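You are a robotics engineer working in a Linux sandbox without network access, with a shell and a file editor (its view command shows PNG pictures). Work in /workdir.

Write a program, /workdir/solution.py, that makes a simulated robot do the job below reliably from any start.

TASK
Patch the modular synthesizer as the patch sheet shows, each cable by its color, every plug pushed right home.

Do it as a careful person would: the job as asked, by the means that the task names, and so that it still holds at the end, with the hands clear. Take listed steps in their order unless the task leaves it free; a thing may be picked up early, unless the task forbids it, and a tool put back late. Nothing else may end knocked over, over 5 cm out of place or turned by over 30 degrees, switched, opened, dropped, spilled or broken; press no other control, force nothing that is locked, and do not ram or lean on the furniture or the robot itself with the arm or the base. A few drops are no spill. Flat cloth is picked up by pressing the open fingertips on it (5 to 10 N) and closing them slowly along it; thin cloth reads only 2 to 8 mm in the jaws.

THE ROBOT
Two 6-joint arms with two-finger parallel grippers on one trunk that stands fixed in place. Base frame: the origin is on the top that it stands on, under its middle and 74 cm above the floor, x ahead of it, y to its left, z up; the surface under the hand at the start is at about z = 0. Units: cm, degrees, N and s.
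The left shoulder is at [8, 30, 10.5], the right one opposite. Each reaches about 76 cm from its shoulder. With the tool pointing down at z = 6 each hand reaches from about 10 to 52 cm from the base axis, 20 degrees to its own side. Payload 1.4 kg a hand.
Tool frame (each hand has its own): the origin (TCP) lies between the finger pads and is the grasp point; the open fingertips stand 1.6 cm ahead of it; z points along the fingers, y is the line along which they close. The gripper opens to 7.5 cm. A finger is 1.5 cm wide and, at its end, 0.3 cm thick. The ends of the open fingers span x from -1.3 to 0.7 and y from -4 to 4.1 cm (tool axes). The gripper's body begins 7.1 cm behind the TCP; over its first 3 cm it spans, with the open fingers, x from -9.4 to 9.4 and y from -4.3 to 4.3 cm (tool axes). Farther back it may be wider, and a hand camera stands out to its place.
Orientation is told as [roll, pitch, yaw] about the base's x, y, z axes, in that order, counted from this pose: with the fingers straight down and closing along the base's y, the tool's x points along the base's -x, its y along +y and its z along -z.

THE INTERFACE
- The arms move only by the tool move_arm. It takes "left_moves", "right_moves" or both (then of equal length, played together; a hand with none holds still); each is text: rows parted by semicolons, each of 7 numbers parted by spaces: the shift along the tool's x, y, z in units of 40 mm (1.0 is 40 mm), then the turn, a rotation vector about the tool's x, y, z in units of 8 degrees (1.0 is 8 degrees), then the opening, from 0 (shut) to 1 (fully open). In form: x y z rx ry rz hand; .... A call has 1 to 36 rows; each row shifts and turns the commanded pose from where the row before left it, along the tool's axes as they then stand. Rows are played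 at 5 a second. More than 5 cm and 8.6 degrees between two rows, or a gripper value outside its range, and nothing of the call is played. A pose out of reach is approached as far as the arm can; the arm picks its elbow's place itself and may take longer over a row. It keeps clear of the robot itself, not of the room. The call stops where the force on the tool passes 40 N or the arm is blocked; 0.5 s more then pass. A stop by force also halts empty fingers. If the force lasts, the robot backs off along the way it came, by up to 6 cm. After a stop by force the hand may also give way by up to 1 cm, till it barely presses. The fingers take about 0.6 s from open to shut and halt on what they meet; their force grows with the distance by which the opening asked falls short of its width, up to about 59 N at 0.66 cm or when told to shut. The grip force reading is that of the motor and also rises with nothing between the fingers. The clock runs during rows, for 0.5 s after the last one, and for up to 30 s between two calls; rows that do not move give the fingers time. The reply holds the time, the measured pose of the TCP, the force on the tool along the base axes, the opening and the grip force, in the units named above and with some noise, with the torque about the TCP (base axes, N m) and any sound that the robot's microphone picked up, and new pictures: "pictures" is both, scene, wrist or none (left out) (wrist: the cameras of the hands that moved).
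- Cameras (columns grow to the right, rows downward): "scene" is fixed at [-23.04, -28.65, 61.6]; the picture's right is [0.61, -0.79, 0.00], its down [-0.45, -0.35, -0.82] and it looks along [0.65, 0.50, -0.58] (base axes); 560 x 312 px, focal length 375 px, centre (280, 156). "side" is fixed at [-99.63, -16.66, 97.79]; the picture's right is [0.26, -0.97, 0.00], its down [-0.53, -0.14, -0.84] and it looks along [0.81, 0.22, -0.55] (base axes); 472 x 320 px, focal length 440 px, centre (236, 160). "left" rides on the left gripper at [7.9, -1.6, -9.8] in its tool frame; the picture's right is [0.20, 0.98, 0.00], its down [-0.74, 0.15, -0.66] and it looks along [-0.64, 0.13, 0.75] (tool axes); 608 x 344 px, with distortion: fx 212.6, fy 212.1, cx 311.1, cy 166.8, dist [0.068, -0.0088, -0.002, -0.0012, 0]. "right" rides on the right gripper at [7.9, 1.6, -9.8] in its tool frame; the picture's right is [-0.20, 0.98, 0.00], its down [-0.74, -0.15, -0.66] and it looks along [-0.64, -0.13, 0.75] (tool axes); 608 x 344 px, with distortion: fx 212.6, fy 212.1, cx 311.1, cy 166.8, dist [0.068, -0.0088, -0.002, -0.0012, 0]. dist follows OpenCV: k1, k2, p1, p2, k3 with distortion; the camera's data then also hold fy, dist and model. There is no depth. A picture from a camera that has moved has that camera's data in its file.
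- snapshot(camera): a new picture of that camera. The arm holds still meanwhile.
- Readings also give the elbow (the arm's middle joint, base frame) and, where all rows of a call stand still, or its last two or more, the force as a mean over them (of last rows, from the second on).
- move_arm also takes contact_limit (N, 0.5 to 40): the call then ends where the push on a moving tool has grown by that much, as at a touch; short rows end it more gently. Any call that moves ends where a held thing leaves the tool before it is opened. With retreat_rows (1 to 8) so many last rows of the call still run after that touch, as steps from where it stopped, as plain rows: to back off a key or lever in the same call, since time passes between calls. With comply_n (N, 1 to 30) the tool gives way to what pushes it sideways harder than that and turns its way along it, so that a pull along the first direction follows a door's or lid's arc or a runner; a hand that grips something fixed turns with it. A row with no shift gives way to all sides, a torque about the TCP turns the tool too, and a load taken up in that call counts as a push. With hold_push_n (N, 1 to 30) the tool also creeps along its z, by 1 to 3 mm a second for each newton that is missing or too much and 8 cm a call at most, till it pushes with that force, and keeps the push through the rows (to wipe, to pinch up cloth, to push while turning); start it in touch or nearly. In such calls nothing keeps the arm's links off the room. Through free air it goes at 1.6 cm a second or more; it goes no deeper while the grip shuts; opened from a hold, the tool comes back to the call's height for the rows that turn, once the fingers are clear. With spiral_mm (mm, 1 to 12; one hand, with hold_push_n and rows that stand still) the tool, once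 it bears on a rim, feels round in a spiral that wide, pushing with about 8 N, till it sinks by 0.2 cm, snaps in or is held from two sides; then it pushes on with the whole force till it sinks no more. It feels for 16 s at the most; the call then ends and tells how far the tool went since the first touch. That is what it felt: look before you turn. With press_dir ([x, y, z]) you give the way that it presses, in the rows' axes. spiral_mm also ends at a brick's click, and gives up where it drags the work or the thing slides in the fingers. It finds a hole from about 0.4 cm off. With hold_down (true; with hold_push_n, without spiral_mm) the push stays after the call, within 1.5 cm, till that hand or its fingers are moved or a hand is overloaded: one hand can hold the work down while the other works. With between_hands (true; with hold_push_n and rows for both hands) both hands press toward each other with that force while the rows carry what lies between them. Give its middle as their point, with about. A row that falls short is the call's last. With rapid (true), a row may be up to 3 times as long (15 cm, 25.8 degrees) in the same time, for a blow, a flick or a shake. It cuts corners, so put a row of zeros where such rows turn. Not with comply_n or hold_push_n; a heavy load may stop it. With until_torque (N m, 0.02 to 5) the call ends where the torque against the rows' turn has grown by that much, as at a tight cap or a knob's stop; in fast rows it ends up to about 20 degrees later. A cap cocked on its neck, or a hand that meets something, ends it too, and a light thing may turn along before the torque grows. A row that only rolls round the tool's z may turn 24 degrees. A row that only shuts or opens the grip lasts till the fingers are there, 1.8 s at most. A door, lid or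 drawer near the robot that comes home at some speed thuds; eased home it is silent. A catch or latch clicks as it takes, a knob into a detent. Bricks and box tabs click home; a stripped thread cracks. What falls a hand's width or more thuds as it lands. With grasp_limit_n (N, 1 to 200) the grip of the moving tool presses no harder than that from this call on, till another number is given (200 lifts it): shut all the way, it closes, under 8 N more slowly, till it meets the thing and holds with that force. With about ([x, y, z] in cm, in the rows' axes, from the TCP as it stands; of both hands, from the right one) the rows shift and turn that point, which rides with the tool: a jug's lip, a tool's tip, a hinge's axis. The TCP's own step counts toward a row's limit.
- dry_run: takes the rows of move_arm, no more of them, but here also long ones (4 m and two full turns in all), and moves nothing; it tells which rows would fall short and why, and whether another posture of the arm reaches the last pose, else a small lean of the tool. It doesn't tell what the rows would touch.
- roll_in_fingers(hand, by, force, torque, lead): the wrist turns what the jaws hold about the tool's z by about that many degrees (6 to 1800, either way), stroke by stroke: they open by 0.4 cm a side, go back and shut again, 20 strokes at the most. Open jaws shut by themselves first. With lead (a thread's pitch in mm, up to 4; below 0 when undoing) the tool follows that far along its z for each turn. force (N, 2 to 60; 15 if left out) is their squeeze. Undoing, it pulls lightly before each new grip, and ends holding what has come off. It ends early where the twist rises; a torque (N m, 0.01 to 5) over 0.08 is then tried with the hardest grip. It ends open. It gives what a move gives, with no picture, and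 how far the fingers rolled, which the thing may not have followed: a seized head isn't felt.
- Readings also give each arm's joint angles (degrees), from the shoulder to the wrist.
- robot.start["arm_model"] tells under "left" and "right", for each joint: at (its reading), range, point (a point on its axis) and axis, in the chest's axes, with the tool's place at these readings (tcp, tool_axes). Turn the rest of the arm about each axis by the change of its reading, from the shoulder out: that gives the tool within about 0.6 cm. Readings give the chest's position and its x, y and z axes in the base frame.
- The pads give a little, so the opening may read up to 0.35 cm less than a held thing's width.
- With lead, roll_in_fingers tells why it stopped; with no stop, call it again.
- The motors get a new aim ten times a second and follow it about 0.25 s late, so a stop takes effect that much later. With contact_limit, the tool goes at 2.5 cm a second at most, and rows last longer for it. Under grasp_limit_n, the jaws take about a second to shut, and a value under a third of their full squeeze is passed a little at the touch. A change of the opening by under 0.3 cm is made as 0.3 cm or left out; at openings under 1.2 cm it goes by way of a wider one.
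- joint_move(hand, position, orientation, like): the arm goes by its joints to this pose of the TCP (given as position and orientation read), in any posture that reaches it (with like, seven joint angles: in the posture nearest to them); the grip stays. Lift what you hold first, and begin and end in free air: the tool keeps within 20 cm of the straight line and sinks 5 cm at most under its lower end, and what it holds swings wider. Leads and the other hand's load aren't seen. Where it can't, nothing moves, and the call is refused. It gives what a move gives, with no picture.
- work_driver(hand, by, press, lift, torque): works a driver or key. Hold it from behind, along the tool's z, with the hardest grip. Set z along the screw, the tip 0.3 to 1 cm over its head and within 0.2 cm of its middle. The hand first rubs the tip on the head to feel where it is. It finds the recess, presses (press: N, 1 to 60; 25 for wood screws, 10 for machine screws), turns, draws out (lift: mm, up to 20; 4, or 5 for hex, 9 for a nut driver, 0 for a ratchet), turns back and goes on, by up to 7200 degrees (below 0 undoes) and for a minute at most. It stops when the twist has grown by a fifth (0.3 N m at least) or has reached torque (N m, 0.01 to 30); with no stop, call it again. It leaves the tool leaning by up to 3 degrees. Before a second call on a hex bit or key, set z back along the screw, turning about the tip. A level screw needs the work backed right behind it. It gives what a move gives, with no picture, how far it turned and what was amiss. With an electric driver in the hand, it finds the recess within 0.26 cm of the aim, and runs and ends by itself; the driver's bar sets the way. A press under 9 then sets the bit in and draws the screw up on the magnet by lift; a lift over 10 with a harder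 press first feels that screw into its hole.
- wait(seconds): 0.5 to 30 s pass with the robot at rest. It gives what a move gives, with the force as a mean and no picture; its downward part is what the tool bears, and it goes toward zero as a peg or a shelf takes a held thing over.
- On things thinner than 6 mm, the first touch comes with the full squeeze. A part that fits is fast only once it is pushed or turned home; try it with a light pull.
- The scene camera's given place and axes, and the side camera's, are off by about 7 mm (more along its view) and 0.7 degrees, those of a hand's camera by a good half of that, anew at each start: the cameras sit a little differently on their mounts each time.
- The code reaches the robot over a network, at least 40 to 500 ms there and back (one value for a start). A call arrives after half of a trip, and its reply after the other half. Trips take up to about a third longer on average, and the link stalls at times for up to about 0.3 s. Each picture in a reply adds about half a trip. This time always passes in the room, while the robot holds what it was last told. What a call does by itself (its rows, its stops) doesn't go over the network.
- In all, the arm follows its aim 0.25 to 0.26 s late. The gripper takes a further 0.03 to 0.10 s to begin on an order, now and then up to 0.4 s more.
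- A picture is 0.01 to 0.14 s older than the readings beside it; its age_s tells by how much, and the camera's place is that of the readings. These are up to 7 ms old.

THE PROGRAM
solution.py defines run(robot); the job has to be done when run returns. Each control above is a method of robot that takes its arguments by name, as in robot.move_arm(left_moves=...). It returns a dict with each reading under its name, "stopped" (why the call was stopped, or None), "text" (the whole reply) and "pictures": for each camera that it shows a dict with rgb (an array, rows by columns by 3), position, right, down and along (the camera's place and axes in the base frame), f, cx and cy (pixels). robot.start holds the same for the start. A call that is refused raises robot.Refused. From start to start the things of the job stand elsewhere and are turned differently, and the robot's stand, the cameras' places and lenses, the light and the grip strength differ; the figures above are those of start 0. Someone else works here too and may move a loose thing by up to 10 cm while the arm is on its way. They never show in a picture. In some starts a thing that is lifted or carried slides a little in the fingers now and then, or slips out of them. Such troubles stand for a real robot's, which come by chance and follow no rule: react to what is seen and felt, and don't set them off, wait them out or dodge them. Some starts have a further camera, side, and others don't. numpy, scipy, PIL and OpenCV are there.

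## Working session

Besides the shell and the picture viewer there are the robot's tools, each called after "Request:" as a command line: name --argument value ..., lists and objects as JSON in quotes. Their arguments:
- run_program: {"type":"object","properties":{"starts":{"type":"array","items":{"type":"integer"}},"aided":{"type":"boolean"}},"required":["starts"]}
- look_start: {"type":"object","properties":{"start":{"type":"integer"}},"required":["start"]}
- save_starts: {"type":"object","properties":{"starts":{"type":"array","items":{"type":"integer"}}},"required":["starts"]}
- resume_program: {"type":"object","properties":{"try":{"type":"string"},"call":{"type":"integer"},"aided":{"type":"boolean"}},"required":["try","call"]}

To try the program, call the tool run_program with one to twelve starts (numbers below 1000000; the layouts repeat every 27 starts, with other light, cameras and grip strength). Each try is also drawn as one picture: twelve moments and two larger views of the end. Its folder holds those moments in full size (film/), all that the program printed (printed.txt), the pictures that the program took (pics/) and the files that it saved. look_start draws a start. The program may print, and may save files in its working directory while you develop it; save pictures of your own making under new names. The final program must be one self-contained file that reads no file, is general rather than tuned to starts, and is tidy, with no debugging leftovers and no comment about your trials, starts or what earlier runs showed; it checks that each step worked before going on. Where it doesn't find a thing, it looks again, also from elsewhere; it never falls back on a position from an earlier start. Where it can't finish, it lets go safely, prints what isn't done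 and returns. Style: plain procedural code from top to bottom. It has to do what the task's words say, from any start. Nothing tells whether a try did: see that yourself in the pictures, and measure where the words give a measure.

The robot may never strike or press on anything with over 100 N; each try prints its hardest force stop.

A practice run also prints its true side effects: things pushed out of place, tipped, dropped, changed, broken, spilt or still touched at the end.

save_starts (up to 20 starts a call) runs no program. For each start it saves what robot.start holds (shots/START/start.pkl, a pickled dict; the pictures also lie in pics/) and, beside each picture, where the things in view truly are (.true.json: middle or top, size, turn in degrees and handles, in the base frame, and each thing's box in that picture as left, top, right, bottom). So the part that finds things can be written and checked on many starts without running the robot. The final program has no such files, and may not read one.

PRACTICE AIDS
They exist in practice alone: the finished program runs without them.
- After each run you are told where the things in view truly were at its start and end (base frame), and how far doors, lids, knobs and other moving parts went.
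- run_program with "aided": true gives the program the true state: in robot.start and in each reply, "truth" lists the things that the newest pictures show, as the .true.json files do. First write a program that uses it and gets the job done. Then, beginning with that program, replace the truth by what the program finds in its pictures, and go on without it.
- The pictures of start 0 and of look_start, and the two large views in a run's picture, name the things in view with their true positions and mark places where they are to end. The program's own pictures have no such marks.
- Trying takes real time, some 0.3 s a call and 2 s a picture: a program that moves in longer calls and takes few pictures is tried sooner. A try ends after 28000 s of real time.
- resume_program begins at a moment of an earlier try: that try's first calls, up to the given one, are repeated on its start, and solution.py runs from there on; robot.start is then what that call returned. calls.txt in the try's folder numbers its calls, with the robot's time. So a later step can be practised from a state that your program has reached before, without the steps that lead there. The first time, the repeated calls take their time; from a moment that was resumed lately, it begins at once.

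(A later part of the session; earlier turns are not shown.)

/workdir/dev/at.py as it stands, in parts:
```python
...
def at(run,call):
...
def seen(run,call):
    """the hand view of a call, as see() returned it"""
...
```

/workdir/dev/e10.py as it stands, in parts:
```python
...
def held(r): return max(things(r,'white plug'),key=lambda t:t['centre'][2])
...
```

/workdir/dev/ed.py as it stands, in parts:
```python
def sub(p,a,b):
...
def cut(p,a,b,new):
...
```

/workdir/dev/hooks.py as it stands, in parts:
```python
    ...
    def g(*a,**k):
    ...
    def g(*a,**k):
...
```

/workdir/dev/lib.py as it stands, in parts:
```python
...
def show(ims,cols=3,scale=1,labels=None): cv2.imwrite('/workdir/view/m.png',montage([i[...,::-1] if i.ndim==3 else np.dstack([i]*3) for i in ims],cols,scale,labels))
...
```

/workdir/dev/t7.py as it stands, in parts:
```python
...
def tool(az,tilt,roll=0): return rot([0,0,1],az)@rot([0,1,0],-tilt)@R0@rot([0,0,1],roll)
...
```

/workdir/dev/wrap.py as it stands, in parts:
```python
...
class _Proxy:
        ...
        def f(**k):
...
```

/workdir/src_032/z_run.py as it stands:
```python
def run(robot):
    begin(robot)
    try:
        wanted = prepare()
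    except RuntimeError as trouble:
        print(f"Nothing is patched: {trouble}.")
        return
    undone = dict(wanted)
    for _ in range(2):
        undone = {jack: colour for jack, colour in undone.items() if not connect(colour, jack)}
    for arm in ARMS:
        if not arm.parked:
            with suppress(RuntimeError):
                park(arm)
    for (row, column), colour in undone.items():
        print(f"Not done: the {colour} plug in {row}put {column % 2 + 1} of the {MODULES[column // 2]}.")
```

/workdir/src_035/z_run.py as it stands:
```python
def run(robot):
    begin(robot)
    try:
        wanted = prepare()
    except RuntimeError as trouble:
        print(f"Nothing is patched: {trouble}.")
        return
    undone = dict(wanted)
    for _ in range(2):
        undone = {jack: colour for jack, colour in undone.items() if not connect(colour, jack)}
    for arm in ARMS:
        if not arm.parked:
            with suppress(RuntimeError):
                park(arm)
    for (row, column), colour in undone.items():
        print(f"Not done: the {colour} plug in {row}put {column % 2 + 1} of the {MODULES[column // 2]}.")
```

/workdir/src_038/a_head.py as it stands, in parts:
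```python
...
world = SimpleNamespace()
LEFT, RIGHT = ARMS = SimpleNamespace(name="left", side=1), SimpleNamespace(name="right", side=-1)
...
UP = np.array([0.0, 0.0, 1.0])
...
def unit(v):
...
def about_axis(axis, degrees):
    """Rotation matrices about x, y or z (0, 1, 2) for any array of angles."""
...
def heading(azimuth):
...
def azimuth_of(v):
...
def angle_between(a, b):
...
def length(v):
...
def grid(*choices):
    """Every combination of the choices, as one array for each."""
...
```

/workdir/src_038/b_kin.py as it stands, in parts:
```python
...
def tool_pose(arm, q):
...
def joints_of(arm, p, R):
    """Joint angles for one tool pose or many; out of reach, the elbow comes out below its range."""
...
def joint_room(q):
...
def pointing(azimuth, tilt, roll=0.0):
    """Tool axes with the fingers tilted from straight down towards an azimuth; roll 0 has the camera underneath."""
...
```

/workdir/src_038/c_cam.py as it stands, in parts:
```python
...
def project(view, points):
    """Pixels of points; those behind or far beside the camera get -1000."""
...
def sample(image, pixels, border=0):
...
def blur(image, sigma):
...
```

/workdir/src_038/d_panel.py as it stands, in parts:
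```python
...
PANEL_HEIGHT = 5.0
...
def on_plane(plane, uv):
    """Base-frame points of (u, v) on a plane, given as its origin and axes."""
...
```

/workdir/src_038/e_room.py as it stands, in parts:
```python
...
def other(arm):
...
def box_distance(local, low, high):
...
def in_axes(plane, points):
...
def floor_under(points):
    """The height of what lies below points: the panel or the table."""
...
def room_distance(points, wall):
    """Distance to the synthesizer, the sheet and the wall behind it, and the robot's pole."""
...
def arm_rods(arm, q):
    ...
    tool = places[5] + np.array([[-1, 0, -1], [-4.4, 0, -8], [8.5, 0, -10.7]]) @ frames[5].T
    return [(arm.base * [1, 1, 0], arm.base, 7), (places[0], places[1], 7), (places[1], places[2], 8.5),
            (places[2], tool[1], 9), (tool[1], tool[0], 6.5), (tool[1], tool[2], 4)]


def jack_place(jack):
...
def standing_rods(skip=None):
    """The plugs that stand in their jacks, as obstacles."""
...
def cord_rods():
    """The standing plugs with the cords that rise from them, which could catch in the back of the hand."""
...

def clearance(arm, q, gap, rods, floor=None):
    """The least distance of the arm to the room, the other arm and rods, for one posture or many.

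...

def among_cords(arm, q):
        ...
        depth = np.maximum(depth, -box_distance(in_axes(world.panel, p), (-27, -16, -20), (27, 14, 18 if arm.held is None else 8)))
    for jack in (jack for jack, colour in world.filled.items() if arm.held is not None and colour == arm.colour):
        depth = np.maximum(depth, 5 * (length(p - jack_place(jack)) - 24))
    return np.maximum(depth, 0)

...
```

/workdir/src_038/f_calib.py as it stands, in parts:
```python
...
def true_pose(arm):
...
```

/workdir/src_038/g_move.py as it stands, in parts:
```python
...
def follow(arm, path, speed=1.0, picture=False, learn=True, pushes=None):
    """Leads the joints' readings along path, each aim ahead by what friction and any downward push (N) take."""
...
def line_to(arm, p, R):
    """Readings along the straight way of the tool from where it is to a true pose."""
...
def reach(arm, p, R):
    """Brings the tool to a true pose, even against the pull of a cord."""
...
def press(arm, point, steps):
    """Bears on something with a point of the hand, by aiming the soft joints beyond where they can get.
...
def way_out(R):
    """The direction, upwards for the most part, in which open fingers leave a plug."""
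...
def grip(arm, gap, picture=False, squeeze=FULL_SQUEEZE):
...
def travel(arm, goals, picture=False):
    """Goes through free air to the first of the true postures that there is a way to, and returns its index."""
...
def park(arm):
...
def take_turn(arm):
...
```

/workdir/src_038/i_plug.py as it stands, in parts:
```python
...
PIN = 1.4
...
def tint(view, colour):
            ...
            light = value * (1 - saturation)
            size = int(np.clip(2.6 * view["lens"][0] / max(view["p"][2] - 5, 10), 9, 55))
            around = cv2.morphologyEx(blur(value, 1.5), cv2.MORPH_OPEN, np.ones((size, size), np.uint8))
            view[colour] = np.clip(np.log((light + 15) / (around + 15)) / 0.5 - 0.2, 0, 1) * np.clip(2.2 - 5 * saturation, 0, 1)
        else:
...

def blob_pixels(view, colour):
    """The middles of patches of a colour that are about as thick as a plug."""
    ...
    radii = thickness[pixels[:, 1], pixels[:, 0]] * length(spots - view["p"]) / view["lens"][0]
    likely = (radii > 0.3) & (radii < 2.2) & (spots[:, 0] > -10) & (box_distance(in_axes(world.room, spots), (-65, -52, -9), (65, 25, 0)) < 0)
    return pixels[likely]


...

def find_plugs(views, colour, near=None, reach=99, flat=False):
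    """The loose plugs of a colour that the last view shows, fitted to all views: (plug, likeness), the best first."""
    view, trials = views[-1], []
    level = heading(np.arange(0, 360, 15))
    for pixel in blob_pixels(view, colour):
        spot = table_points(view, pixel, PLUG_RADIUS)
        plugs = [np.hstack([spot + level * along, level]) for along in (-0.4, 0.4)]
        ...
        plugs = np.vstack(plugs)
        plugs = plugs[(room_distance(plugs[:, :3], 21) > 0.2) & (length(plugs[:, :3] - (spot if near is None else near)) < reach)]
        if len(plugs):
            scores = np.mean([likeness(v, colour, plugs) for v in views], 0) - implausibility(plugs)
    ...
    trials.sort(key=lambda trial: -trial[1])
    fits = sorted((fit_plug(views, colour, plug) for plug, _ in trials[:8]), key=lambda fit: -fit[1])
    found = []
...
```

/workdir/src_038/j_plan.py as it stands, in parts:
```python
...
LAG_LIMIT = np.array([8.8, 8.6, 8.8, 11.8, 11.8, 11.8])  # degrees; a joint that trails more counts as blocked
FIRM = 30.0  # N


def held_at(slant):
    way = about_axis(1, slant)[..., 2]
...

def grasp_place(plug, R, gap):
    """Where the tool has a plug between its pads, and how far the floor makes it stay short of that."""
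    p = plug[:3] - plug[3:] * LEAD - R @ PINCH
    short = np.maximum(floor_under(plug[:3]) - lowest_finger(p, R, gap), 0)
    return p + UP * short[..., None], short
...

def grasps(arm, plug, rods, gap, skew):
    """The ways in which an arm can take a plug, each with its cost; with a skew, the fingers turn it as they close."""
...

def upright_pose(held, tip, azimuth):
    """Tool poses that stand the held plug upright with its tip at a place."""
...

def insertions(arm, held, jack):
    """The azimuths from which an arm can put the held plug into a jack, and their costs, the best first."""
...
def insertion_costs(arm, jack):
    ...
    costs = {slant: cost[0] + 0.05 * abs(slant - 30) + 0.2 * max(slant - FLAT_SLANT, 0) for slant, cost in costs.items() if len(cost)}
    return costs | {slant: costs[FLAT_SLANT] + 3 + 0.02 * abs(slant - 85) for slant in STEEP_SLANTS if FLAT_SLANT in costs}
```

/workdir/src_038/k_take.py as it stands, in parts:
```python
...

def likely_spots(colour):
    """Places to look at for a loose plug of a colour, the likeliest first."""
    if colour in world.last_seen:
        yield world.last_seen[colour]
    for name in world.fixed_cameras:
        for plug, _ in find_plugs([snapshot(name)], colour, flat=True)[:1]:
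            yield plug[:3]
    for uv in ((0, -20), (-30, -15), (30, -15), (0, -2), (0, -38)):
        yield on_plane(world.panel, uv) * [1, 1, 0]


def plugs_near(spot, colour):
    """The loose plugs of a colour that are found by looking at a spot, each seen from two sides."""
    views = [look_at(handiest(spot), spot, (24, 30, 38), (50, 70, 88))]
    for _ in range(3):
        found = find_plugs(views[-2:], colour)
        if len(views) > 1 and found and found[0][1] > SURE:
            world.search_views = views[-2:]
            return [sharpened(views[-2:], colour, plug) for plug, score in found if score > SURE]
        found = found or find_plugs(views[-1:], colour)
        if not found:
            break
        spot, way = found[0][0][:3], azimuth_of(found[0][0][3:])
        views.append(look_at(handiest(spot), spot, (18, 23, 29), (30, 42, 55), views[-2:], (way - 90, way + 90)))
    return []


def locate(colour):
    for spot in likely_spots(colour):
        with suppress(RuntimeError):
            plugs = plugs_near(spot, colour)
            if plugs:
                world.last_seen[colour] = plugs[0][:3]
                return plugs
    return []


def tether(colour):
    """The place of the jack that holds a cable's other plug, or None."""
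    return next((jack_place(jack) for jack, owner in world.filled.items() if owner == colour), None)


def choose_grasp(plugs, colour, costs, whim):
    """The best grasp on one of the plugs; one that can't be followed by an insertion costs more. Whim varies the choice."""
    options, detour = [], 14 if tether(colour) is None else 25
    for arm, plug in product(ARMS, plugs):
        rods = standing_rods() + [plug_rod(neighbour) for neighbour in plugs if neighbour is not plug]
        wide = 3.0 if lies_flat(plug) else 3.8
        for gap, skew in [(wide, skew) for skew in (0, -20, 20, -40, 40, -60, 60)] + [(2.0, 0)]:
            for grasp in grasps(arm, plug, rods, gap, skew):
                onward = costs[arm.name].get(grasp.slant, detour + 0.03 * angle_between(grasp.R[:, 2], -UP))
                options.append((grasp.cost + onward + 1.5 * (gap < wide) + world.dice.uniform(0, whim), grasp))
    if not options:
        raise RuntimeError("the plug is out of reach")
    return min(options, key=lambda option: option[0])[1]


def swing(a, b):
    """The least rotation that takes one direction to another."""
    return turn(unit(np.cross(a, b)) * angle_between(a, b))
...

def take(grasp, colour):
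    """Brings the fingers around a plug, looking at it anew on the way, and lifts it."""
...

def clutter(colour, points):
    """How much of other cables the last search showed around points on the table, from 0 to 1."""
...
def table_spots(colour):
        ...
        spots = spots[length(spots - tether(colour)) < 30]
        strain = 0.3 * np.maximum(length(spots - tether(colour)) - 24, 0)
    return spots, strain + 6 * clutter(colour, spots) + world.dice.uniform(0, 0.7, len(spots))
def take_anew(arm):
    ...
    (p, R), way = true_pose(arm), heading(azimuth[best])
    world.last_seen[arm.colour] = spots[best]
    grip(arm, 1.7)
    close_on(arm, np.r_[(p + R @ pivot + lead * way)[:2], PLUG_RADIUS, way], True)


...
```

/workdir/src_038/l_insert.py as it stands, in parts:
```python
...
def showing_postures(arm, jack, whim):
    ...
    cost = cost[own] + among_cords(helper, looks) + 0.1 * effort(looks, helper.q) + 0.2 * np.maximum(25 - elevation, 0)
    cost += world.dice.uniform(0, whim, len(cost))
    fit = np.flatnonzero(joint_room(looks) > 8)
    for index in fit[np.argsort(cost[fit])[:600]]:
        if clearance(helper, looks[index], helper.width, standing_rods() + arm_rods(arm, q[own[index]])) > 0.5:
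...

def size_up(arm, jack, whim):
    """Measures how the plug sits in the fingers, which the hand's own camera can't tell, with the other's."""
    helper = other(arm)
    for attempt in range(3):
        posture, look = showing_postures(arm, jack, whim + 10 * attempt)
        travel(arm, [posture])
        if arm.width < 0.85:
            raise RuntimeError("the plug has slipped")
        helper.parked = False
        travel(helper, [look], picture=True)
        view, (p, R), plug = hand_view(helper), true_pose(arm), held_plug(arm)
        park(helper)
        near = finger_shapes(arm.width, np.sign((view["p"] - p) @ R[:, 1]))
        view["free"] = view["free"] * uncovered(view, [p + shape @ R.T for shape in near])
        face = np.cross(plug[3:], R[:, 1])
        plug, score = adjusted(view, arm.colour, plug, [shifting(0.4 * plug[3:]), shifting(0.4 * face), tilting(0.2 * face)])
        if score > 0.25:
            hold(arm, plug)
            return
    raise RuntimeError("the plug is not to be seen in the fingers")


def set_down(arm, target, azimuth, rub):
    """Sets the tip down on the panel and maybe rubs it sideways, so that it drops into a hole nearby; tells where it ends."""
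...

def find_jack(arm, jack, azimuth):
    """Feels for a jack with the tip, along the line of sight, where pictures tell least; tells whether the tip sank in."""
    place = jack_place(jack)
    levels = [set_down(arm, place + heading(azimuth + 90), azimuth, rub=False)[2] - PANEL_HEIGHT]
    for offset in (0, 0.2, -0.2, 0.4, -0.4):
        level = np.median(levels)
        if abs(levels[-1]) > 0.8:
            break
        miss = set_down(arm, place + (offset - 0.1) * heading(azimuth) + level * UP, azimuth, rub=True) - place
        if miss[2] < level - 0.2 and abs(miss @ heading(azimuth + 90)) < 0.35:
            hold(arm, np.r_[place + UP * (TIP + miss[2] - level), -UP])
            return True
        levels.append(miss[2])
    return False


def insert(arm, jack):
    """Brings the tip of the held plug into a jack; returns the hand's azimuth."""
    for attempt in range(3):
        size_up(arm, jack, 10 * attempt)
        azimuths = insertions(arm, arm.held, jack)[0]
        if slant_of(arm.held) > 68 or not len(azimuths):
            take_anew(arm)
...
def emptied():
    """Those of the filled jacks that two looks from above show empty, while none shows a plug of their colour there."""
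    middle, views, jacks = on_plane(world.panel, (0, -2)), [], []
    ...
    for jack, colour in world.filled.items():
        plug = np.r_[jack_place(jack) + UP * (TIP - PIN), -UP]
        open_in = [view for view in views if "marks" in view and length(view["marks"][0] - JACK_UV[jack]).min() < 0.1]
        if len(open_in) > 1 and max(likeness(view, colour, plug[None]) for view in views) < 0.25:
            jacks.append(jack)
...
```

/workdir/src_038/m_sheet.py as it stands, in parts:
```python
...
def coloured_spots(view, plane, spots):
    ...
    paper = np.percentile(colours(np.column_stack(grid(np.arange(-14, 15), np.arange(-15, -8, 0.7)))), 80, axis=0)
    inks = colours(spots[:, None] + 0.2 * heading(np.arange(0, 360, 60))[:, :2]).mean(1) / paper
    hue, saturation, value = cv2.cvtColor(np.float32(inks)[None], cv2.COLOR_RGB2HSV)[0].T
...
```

View /workdir/view/m.png

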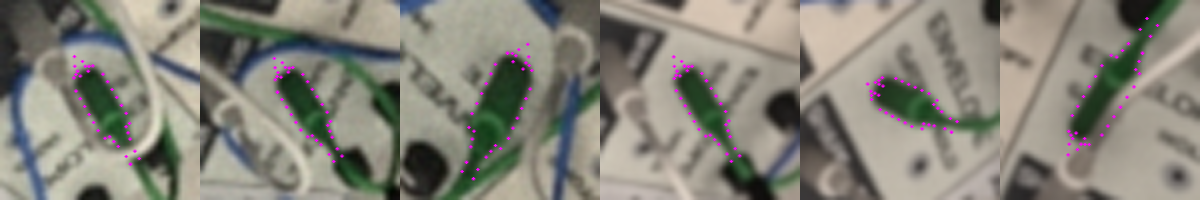

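```bash
cd /workdir/dev && cat > e40.py <<'E'
from ed import *
# white tint
sub('i_plug.py','''            size = int(np.clip(2.6 * view["lens"][0] / max(view["p"][2] - 5, 10), 9, 55))
            around = cv2.morphologyEx(blur(value, 1.5), cv2.MORPH_OPEN, np.ones((size, size), np.uint8))
''','''            size = int(np.clip(2.6 * view["lens"][0] / max(view["p"][2] - 5, 10), 9, 55)) | 1
            darkest = cv2.morphologyEx(blur(value, 1.5), cv2.MORPH_OPEN, np.ones((size, size), np.uint8))
            around = np.sqrt(darkest * cv2.medianBlur(np.uint8(np.minimum(value, 255)), size))
''')
sub('i_plug.py','''def blob_pixels(view, colour):''','''def on_table(spots):
    return (spots[:, 0] > -10) & (box_distance(in_axes(world.room, spots), (-65, -52, -9), (65, 25, 0)) < 0)


def blob_pixels(view, colour):''')
sub('i_plug.py','''    likely = (radii > 0.3) & (radii < 2.2) & (spots[:, 0] > -10) & (box_distance(in_axes(world.room, spots), (-65, -52, -9), (65, 25, 0)) < 0)
    return pixels[likely]
''','''    return pixels[(radii > 0.3) & (radii < 2.2) & on_table(spots)]


def cord_exit(view, colour):
    """A place on the table where a cord of a colour runs out of the view, or None."""
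    rim = view["free"] > cv2.erode(view["free"], np.ones((9, 9), np.uint8), borderValue=0)
    pixels = np.argwhere(rim & (tint(view, colour) > 0.6))[:, ::-1]
    if not len(pixels):
        return None
    spots = table_points(view, pixels, 0)
    spots = spots[on_table(spots) & (in_axes(world.room, spots)[:, 1] < 8) & ~behind_synth(view["p"], spots)]
    return world.dice.choice(spots) if len(spots) > 5 else None
''')
sub('i_plug.py','''def find_plugs(views, colour, near=None, reach=99, flat=False):''','''def find_plugs(views, colour, flat=False):''')
sub('i_plug.py','''        plugs = plugs[(room_distance(plugs[:, :3], 21) > 0.2) & (length(plugs[:, :3] - (spot if near is None else near)) < reach)]
''','''        plugs = plugs[room_distance(plugs[:, :3], 21) > 0.2]
''')
sub('m_sheet.py','''.mean(1) / paper''','''.mean(1) / (paper + 1)''')

# grasps
cut('j_plan.py','def grasps(arm, plug','def upright_pose','''def grasps(arm, plug, loose, gap, skew, aside):
    """The ways in which an arm can take a plug from among loose ones, each with its cost.

    With a skew the fingers turn the plug as they close; set aside, they fit in beside something and push the plug off it.
    """
    slant, spin = grid(USEFUL_SLANTS + STEEP_SLANTS + WRONG_SLANTS, np.arange(0, 360, 7.5))
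    gap, R, floor = gap + abs(skew) / 30, about_axis(2, skew) @ grasp_axes(plug, slant, spin), floor_under(plug[:3])
    p, short = grasp_place(plug, R, gap, aside)
    q, gate = joints_of(arm, p, R), joints_of(arm, p + 5 * way_out(R), R)
    room = np.minimum(joint_room(q), joint_room(gate) + 2)
    rolled = np.degrees(np.arcsin(np.abs(R[:, 2, 1]))) * (plug[2] - floor < 2.2)
    fit = np.flatnonzero((room > 2.5) & (short < 1.1) & (rolled < 24) & (R[:, 2, 2] < -0.3))
    cost = 0.2 * np.maximum(10 - room, 0) + 5 * short + 25 * np.maximum(short - 0.6, 0) + 0.05 * rolled + 0.01 * np.abs(q[:, 4])
    cost += 0.1 * abs(skew) + 3 * abs(aside)
    q, gate, rods = q[fit], gate[fit], standing_rods()
    clear = np.minimum(clearance(arm, q, gap - GRAZE, rods, floor), clearance(arm, gate, gap, rods) - 0.5)
    cost[fit] += 4 * np.maximum(1 - clear, 0) + 6 * np.clip(-clearance(arm, q, gap, cord_rods(), floor), 0, 1.5)
    cost[fit] += 10 * np.clip(0.4 - clearance(arm, q, gap, rods + [plug_rod(near) for near in loose], floor), 0, 1.2)
    return [SimpleNamespace(arm=arm, plug=plug, slant=slant[i], R=R[i], gap=gap, aside=aside, cost=cost[i]) for i in fit[clear > 0.1]]


''')
sub('j_plan.py','''def grasp_place(plug, R, gap):''','''def grasp_place(plug, R, gap, aside):''')
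sub('j_plan.py','''    p = plug[:3] - plug[3:] * LEAD - R @ PINCH
''','''    p = plug[:3] - plug[3:] * LEAD - R @ PINCH + aside * R[..., 1]
''')
sub('j_plan.py','''FIRM = 30.0  # N
''','''FIRM = 30.0  # N
NARROW_GAP = 1.8
GRAZE = 0.6  # by so much the open fingers may be too wide for the room beside a plug
''')
sub('j_plan.py','''costs[FLAT_SLANT] + 3 + 0.02 * abs(slant - 85)''','''costs[FLAT_SLANT] + 3 + 0.001 * (slant - 80) ** 2''')

cut('k_take.py','def likely_spots','def locate','''def likely_spots(colour):
    """Places to look at for a loose plug of a colour, the likeliest first."""
    if colour in world.last_seen:
        yield world.last_seen[colour]
    for name in world.fixed_cameras:
        for plug, _ in find_plugs([snapshot(name)], colour, flat=True)[:1]:
            yield plug[:3]
    for uv in ((0, -20), (-27, -27), (27, -27), (0, -2), (-32, -8), (32, -8), (0, -40)):
        yield on_plane(world.panel, uv) * [1, 1, 0]


def plugs_near(spot, colour):
    """The loose plugs of a colour that are found by looking at a spot and along their cord, each seen from two sides."""
    views = [look_at(handiest(spot), spot, (24, 30, 38), (50, 70, 88))]
    for _ in range(4):
        found = find_plugs(views[-2:], colour)
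        if len(views) > 1 and found and found[0][1] > SURE:
            world.search_views = views[-2:]
            return [sharpened(views[-2:], colour, plug) for plug, score in found if score > SURE]
        found = found or find_plugs(views[-1:], colour)
        spot = found[0][0][:3] if found else cord_exit(views[-1], colour)
        if spot is None:
            break
        if found:
            way = azimuth_of(found[0][0][3:])
            views.append(look_at(handiest(spot), spot, (18, 23, 29), (30, 42, 55), views[-2:], (way - 90, way + 90)))
        else:
            views.append(look_at(handiest(spot), spot, (30, 38), (50, 70, 88), views[-1:]))
    return []


def neighbours(colour):
    """The loose plugs of other colours that the last search showed; where they are is noted for later."""
    plugs = []
    for own in (own for own in COLOURS if own != colour):
        for plug, score in find_plugs(world.search_views, own, flat=True):
            plugs.append(plug)
            if score > 0.8:
                world.last_seen.setdefault(own, plug[:3])
    return plugs


''')
cut('k_take.py','def choose_grasp','def swing','''def choose_grasp(plugs, colour, costs, whim):
    """The best grasp on one of the plugs; one that can't be followed by an insertion costs more. Whim varies the choice."""
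    options, detour, around = [], 14 if tether(colour) is None else 25, plugs + neighbours(colour)
    for arm, plug in product(ARMS, plugs):
        loose = [near for near in around if 0.8 < length(near[:3] - plug[:3]) < 15]
        wide = 3.0 if lies_flat(plug) else 3.8
        jaws = [(wide, skew, 0) for skew in range(-60, 61, 20)] + [(NARROW_GAP, 0, aside) for aside in (-0.45, 0, 0.45)]
        for gap, skew, aside in jaws:
            for grasp in grasps(arm, plug, loose, gap, skew, aside):
                onward = costs[arm.name].get(grasp.slant, detour + 0.03 * angle_between(grasp.R[:, 2], -UP))
                options.append((grasp.cost + onward + 2 * (gap < wide) + world.dice.uniform(0, whim), grasp))
    if not options:
        raise RuntimeError("the plug is out of reach")
    return min(options, key=lambda option: option[0])[1]


''')
cut('k_take.py','def take(grasp, colour)','def clutter','''def pick_up(arm, plug, R, aside, halt):
    """Brings the open fingers around a plug, looking at it anew now and at a halt on the way, and lifts it."""
    for off in (halt, 0):
        view = see(arm)
        refit, score = refit_plug(view, arm.colour, plug, UP if lies_flat(plug) else unit(plug[:3] - view["p"]))
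        if score < 0.3:
            raise RuntimeError("the plug is not where it was")
        plug, R = refit, swing(plug[3:], refit[3:]) @ R
        place, short = grasp_place(plug, R, arm.gap, aside)
        if off or short:
            follow(arm, line_to(arm, place + off * way_out(R), R), speed=0.3, picture=off > 0)
        else:
            reach(arm, place, R)
    grounded = lies_flat(plug) and short > 0
    if grounded:
        press(arm, true_pose(arm)[0], [(0.3, 0, 0.7), (0.6, 0, 0.7), (0.6, 0, 0.7)])
    close_on(arm, plug, grounded)


def take(grasp, colour):
    arm, plug, R = grasp.arm, grasp.plug, grasp.R
    take_turn(arm)
    arm.gap, arm.colour = grasp.gap, colour
    travel(arm, [joints_of(arm, grasp_place(plug, R, grasp.gap, grasp.aside)[0] + 5 * way_out(R), R)], picture=True)
    pick_up(arm, plug, R, grasp.aside, 2.2)


''')
sub('k_take.py','''    world.last_seen[arm.colour] = spots[best]
    grip(arm, 1.7)
    close_on(arm, np.r_[(p + R @ pivot + lead * way)[:2], PLUG_RADIUS, way], True)
''','''    arm.held, world.last_seen[arm.colour] = None, spots[best]
    grip(arm, NARROW_GAP, picture=True)
    pick_up(arm, np.r_[(p + R @ pivot + lead * way)[:2], PLUG_RADIUS, way], pointing(azimuth[best], tilts[-1], 180), 0, 0.3)
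''')
sub('k_take.py','''length(spots - tether(colour)) - 24, 0)''','''length(spots - tether(colour)) - 21, 0)''')
# tether moves to the room part
s=open('/workdir/src/k_take.py').read(); i=s.index('def tether'); j=s.index('def choose_grasp'); T=s[i:j]; open('/workdir/src/k_take.py','w').write(s[:i]+s[j:])
sub('e_room.py','''def clearance(arm, q''',T+'''def trailing_cord(arm, q):
    """Roughly where the cord of the plug that an arm holds will hang, as obstacles for the other arm."""
    if arm.held is None:
        return []
    (p, R), end = tool_pose(arm, q), tether(arm.colour)
    start, way = p + R @ arm.held[:3], R @ arm.held[3:]
    if end is None:
        knots = [start, start - 8 * way, (start - 14 * way) * [1, 1, 0]]
    else:
        slack = np.clip((34 - length(end - start)) / 2.5, 2, 9)
        knots = [start, start - (2 + slack) * way, end + (4 + slack) * UP, end]
    return [(a, b, 3.5) for a, b in zip(knots, knots[1:])]


def clearance(arm, q''')
sub('e_room.py','''    return [(arm.base * [1, 1, 0], arm.base, 7), (places[0], places[1], 7), (places[1], places[2], 8.5),
            (places[2], tool[1], 9), (tool[1], tool[0], 6.5), (tool[1], tool[2], 4)]
''','''    return [(arm.base * [1, 1, 0], arm.base, 7), (places[0], places[1], 7), (places[1], places[2], 8.5),
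            (places[2], tool[1], 9), (tool[1], tool[0], 6.5), (tool[1], tool[2], 4), *trailing_cord(arm, q)]
''')
sub('e_room.py','''    for jack in (jack for jack, colour in world.filled.items() if arm.held is not None and colour == arm.colour):
        depth = np.maximum(depth, 5 * (length(p - jack_place(jack)) - 24))
''','''    if arm.held is not None and tether(arm.colour) is not None:
        depth = np.maximum(depth, 5 * (length(p - tether(arm.colour)) - 24))
''')

# showing
sub('l_insert.py','''    cost += world.dice.uniform(0, whim, len(cost))
''','''    backdrop = spots[own] - outward * (spots[own, 2:] / np.maximum(outward[:, 2:], 0.25))
    cost += 5 * (in_axes(world.panel, backdrop)[:, 1] > -6) + world.dice.uniform(0, whim, len(cost))
    if tether(arm.colour) is not None:
        cost += 3 * np.maximum((outward * unit(tether(arm.colour) - spots[own])).sum(1), 0)
''')
sub('l_insert.py','''cost[fit])[:600]]''','''cost[fit])[:2000]]''')
cut('l_insert.py','def size_up','def set_down','''def size_up(arm, jack, whim):
    """Measures how the plug sits in the fingers, which the hand's own camera can't tell, with the other's."""
    helper = other(arm)
    for attempt, enough in enumerate((0.45, 0.35, 0.25)):
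        posture, look = showing_postures(arm, jack, whim + 6 * attempt)
        travel(arm, [posture])
        if arm.width < 0.85:
            raise RuntimeError("the plug has slipped")
        helper.parked, helper.gap = False, 0.3
        travel(helper, [look], picture=True)
        view, (p, R), plug = hand_view(helper), true_pose(arm), held_plug(arm)
        park(helper)
        near = finger_shapes(arm.width, np.sign((view["p"] - p) @ R[:, 1]))
        view["free"] = view["free"] * uncovered(view, [p + shape @ R.T for shape in near])
        face = np.cross(plug[3:], R[:, 1])
        plug, score = adjusted(view, arm.colour, plug, [shifting(0.4 * plug[3:]), shifting(0.4 * face), tilting(0.2 * face)])
        if score > enough:
            hold(arm, plug)
            return
    raise RuntimeError("the plug is not to be seen in the fingers")


''')
sub('l_insert.py','size_up(arm, jack, 10 * attempt)','size_up(arm, jack, 6 * attempt)')
sub('l_insert.py','slant_of(arm.held) > 68','slant_of(arm.held) > 71')
sub('l_insert.py','''        plug = np.r_[jack_place(jack) + UP * (TIP - PIN), -UP]
''','''        body = jack_place(jack) + UP * np.linspace(0.5, 2.5, 5)[:, None]
''')
sub('l_insert.py','''max(likeness(view, colour, plug[None]) for view in views) < 0.25:''','''max(sample(tint(view, colour), project(view, body)).mean() for view in open_in) < 0.3:''')
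sub('l_insert.py','''while none shows a plug of their colour there''','''with nothing of their plug's colour over them''')
E
python3 e40.py && cat > t60.py <<'E'
import re,glob,numpy as np
A=[]
for d in sorted(glob.glob('/workdir/runs/03[78]_*')):
    z=[]
    for l in open(d+'/notes.txt'):
        if '] set_down' in l: z.append(float(re.search(r'rel \[(.*?)\]',l)[1].split()[2]))
        if '] find_jack' in l:
            if 'True' in l: A.append((round(z[-1]-z[-2],2),round(z[-1]-np.median(z[:-1]),2)))
            z=[]
print(sorted(A)[-8:])
E
python3 t60.py
cat > t61.py <<'E'
exec(open('/workdir/dev/at.py').read())
def G(g): return f'{g.arm.name} s{g.slant} tilt{angle_between(g.R[:,2],-UP):.0f} gap{g.gap:.1f} aside{g.aside} c{g.cost:.1f} roll{np.degrees(np.arcsin(g.R[2,1])):.0f} {g.plug}'
for run,c,col,jack in (('038_start14',305,'blue',('out',4)),('038_start15',164,'red',('in',4)),('038_start15',494,'red',('in',4)),('038_start10',72,'yellow',('in',2)),('038_start10',225,'green',('out',1)),('038_start14',405,'white',('out',6)),('038_start9',410,'white',('out',6))):
    import re; N=open(f'/workdir/runs/{run}/notes.txt').read(); c=min(int(x) for x in re.findall(r'\[(\d+) t\d+\] locate \['+col+r'\] -> \[\[',N) if int(x)>=c) if c!=405 else c
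    V=[seen(run,c-1),seen(run,c)]; V=[v for v in V if v]; world.search_views=V; t=time.time()
    P=[sharpened(V,col,p) for p,s in find_plugs(V,col) if s>SURE]; costs={a.name:insertion_costs(a,jack) for a in ARMS}
    try: print(run,c,len(P),len(neighbours(col)),G(choose_grasp(P,col,costs,0)),f'{time.time()-t:.1f}s')
    except RuntimeError as e: print(run,c,P,e)
for run,c,col in (('038_start14',199,'green'),('038_start14',200,'green'),('038_start9',95,'red'),('038_start9',97,'red'),('038_start14',404,'white')):
    v=seen(run,c); print(run,c,[cord_exit(v,col) for _ in range(3)])
E
python3 t61.py
```

```text
[(-0.36, np.float64(-0.35)), (-0.35, np.float64(-0.35)), (-0.35, np.float64(-0.34)), (-0.31, np.float64(-0.31)), (-0.29, np.float64(-0.32)), (-0.29, np.float64(-0.3)), (-0.16, np.float64(-0.42)), (0.01, np.float64(-0.46))]
038_start14 305 2 0 right s61.0 tilt36 gap3.7 aside0 c19.1 roll-23 [ 68.73 -48.54   0.6   -0.15  -0.99   0.  ] 1.1s
038_start15 164 1 0 right s90.0 tilt32 gap1.8 aside-0.45 c9.9 roll21 [ 32.05 -10.38   1.44  -0.66   0.64  -0.39] 0.7s
038_start15 494 [array([31.29, -9.04,  0.6 , -0.75,  0.66,  0.  ])] the plug is out of reach
038_start10 72 1 2 right s90.0 tilt3 gap3.0 aside0 c8.9 roll-0 [ 28.9  -10.34   0.67  -0.93  -0.37  -0.05] 0.7s
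038_start10 226 2 1 right s110.0 tilt20 gap1.8 aside-0.45 c3.9 roll-0 [ 30.46 -11.55   0.6   -0.91  -0.42   0.  ] 0.8s
038_start14 405 [] the plug is out of reach
038_start9 417 1 0 right s90.0 tilt0 gap3.0 aside0 c1.8 roll-0 [ 41.48 -38.6    0.6   -0.57  -0.82   0.  ] 0.7s
038_start14 199 [array([ 25.97, -18.18,   0.  ]), array([ 26.96, -13.75,   0.  ]), array([ 26.81, -13.84,   0.  ])]
038_start14 200 [array([ 16.05, -17.73,   0.  ]), array([ 13.91, -13.92,   0.  ]), array([ 15.97, -17.5 ,   0.  ])]
038_start9 95 [array([16.27, -2.03,  0.  ]), array([13.33, -0.13,  0.  ]), array([13.28,  0.06,  0.  ])]
038_start9 97 [None, None, None]
038_start14 404 [array([ 30.62, -42.94,   0.  ]), array([ 31.  , -42.05,   0.  ]), array([ 30.89, -42.07,   0.  ])]
```

```bash
cd /workdir/dev && cat > t62.py <<'E'
exec(open('/workdir/dev/at.py').read())
V=[seen('038_start10',71),seen('038_start10',72)]; world.search_views=V; plug=np.r_[28.9,-10.34,.67,unit([-.93,-.37,-.05])]; nb=neighbours('yellow'); print(nb)
for gap,aside in ((3,0),(1.8,0),(1.8,.45),(1.8,-.45)):
    g=sorted(grasps(RIGHT,plug,nb,gap,0,aside),key=lambda g:g.cost)[:3]; print(gap,aside,[(x.slant,round(x.cost,1)) for x in g])
at('038_start15',494); plug=np.r_[31.29,-9.04,.6,unit([-.75,.66,0])]; print(in_axes(world.panel,plug[:3]),plug[3:]@world.panel[1])
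for arm in ARMS:
  for aside in (-.45,.45):
    slant, spin = grid((70,80,90,100,110,-70,-90,-110), np.arange(0, 360, 7.5)); R=grasp_axes(plug,slant,spin); p,short=grasp_place(plug,R,1.8,aside); q,gate=joints_of(arm,p,R),joints_of(arm,p+5*way_out(R),R)
    rolled=np.degrees(np.arcsin(R[:,2,1])); f=np.flatnonzero((joint_room(q)>2)&(abs(rolled)<31)&(R[:,2,2]<-.3))
    if not len(f): continue
    c=clearance(arm,q[f],1.2,standing_rods(),0); cg=clearance(arm,gate[f],1.8,standing_rods()); o=np.argsort(-np.minimum(c,cg))[:3]
    print(arm.name,aside,[f'{slant[f[i]]} r{rolled[f[i]]:.0f} sh{short[f[i]]:.2f} c{c[i]:.2f} g{cg[i]:.2f}' for i in o])
a,b=seen('038_start14',404),seen('038_start14',405); plug=np.r_[32.55,-31.35,.56,-.92,.39,.01]
print(likeness(a,'white',plug[None]),likeness(b,'white',plug[None]),blob_pixels(b,'white').tolist(),find_plugs([b],'white'),fit_plug([a,b],'white',plug))
show([np.uint8(255*tint(b,'white'))[:150]],1,1)
E
python3 t62.py
```

```text
[array([ 30.47, -11.33,   0.66,  -0.94,  -0.35,   0.01]), array([28.75, -8.15,  0.71, -0.91, -0.42,  0.03])]
3 0 [(np.float64(90.0), np.float64(9.0)), (np.float64(100.0), np.float64(9.5)), (np.float64(110.0), np.float64(10.7))]
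1.8 0 [(np.float64(90.0), np.float64(8.0)), (np.float64(100.0), np.float64(8.5)), (np.float64(110.0), np.float64(9.1))]
1.8 0.45 [(np.float64(90.0), np.float64(8.9)), (np.float64(90.0), np.float64(8.9)), (np.float64(100.0), np.float64(9.3))]
1.8 -0.45 [(np.float64(90.0), np.float64(10.9)), (np.float64(100.0), np.float64(11.4)), (np.float64(110.0), np.float64(12.3))]
[-14.56  -7.46  -4.4 ] [-0.99 -0.11  0.  ]
left -0.45 ['110.0 r15 sh0.85 c-0.02 g1.13', '100.0 r15 sh0.79 c-0.02 g1.15', '100.0 r22 sh0.93 c-0.10 g1.33']
left 0.45 ['110.0 r15 sh0.61 c-0.88 g0.43', '100.0 r15 sh0.56 c-0.88 g0.45', '100.0 r22 sh0.59 c-0.93 g0.69']
right -0.45 ['110.0 r15 sh0.85 c-0.02 g1.13', '100.0 r15 sh0.79 c-0.02 g1.15', '100.0 r22 sh0.93 c-0.10 g1.66']
right 0.45 ['-110.0 r-15 sh0.71 c-0.02 g1.13', '-90.0 r-15 sh0.70 c-0.06 g1.04', '-110.0 r-22 sh0.86 c-0.10 g1.65']
[0.99] [-0.21] [[153, 0], [152, 13], [152, 14], [151, 26], [310, 93], [104, 95], [182, 114]] [] (array([ 32.57, -31.47,   1.01,  -0.92,   0.4 ,   0.01]), np.float64(0.6627065377656499))
```

View /workdir/view/m.png

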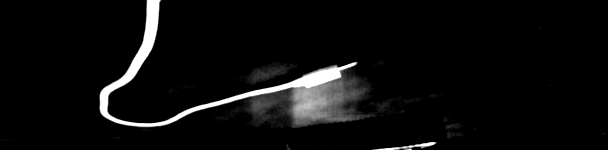

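```bash
cd /workdir/dev && cat > e41.py <<'E'
from ed import *
sub('j_plan.py','GRAZE = 0.6 ','GRAZE = 1.0 ')
sub('j_plan.py','''    cost[fit] += 10 * np.clip(0.4 - clearance(arm, q, gap, rods + [plug_rod(near) for near in loose], floor), 0, 1.2)
''','''    cost[fit] += np.interp(clearance(arm, q, gap, rods + [plug_rod(near) for near in loose], floor), (-0.7, -0.3, 0.4), (16, 3, 0))
''')
sub('k_take.py','''        for gap, skew, aside in jaws:
''','''        for gap, skew, aside in jaws:
            bias = 2 * (gap < wide) + world.dice.uniform(0, 4 * whim)
''')
sub('k_take.py','grasp.cost + onward + 2 * (gap < wide) + world','grasp.cost + onward + bias + world')
sub('i_plug.py','''    """The loose plugs of a colour that the last view shows, fitted to all views: (plug, likeness), the best first."""
    view, trials = views[-1], []
    level = heading(np.arange(0, 360, 15))
    for pixel in blob_pixels(view, colour):
''','''    """The loose plugs of a colour that some views show, each with its likeness, the best first."""
    trials, level = [], heading(np.arange(0, 360, 15))
    for view, pixel in [(view, pixel) for view in views for pixel in blob_pixels(view, colour)]:
''')
sub('i_plug.py','trials[:8]','trials[:8 * len(views)]')
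cut('l_insert.py','def find_jack','def insert','''def find_jack(arm, jack, azimuth):
    """Feels for a jack with the tip, along the line of sight, where pictures tell least; tells whether the tip sank in."""
    place = jack_place(jack)
    level = set_down(arm, place + heading(azimuth + 90), azimuth, rub=False)[2] - PANEL_HEIGHT
    for offset in (0, 0.2, -0.2, 0.4, -0.4):
        if abs(level) > 0.8:
            break
        miss = set_down(arm, place + (offset - 0.1) * heading(azimuth) + level * UP, azimuth, rub=True) - place
        if miss[2] > level - 0.2:
            level = miss[2]
        elif abs(miss @ heading(azimuth + 90)) < 0.35:
            hold(arm, np.r_[place + UP * (TIP + miss[2] - level), -UP])
            return True
    return False


''')
E
python3 e41.py; python3 t61.py | head -7; cd ..; python3 dev/build.py src/z_run.py dev/hooks.py && for s in 14 11; do timeout 250 python3 dev/dry2.py $s 100; grep -c RAISED /tmp/dry/notes.txt; grep RAISED /tmp/dry/notes.txt | sed 's/.*RAISED//' | sort | uniq -c; done
```

```text
038_start14 305 2 0 right s61.0 tilt36 gap3.7 aside0 c19.2 roll-23 [ 68.7  -48.55   0.6   -0.15  -0.99   0.  ] 1.0s
038_start15 164 1 0 right s90.0 tilt32 gap1.8 aside-0.45 c6.6 roll21 [ 32.02 -10.37   1.44  -0.66   0.64  -0.39] 0.8s
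038_start15 494 1 0 right s100.0 tilt18 gap1.8 aside-0.45 c27.3 roll15 [31.29 -8.96  0.6  -0.74  0.68  0.  ] 0.7s
038_start10 72 1 4 right s90.0 tilt3 gap3.0 aside0 c5.4 roll-0 [ 28.95 -10.34   0.68  -0.93  -0.36  -0.06] 1.2s
038_start10 226 2 1 right s90.0 tilt0 gap1.8 aside0.45 c3.9 roll-0 [28.68 -8.26  0.6  -0.92 -0.38  0.  ] 1.0s
038_start14 405 1 2 right s90.0 tilt0 gap3.0 aside0 c1.8 roll-0 [ 32.54 -31.47   0.6   -0.93   0.37   0.  ] 0.9s
038_start9 417 1 0 right s90.0 tilt0 gap3.0 aside0 c1.8 roll-0 [ 41.5  -38.62   0.6   -0.57  -0.82   0.  ] 1.0s
2057 lines
cpu 10 calls 342
ard snap
[340 t740] emptied [] -> []
[341 t746] park [right] -> None
[342 t747] park [left] -> None

2
      2  the plug will not lie within reach
cpu 12 calls 325
 -> True
[321 t694] park [right] -> None
[324 t707] emptied [] -> []
[325 t713] park [left] -> None

2
      2  the plug did not find the jack
```

```bash
cd /workdir && cp -r src src_039 && wc -l src/*.py && python3 dev/build.py src/z_run.py dev/hooks.py && wc solution.py
```

```text
   69 src/a_head.py
   75 src/b_kin.py
   58 src/c_cam.py
  146 src/d_panel.py
  191 src/e_room.py
   75 src/f_calib.py
  207 src/g_move.py
  129 src/h_look.py
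  226 src/i_plug.py
  125 src/j_plan.py
  251 src/k_take.py
  257 src/l_insert.py
   51 src/m_sheet.py
   40 src/x_start.py
   32 src/z_run.py
 1932 total
2057 lines
 2056 12668 97802 solution.py
```

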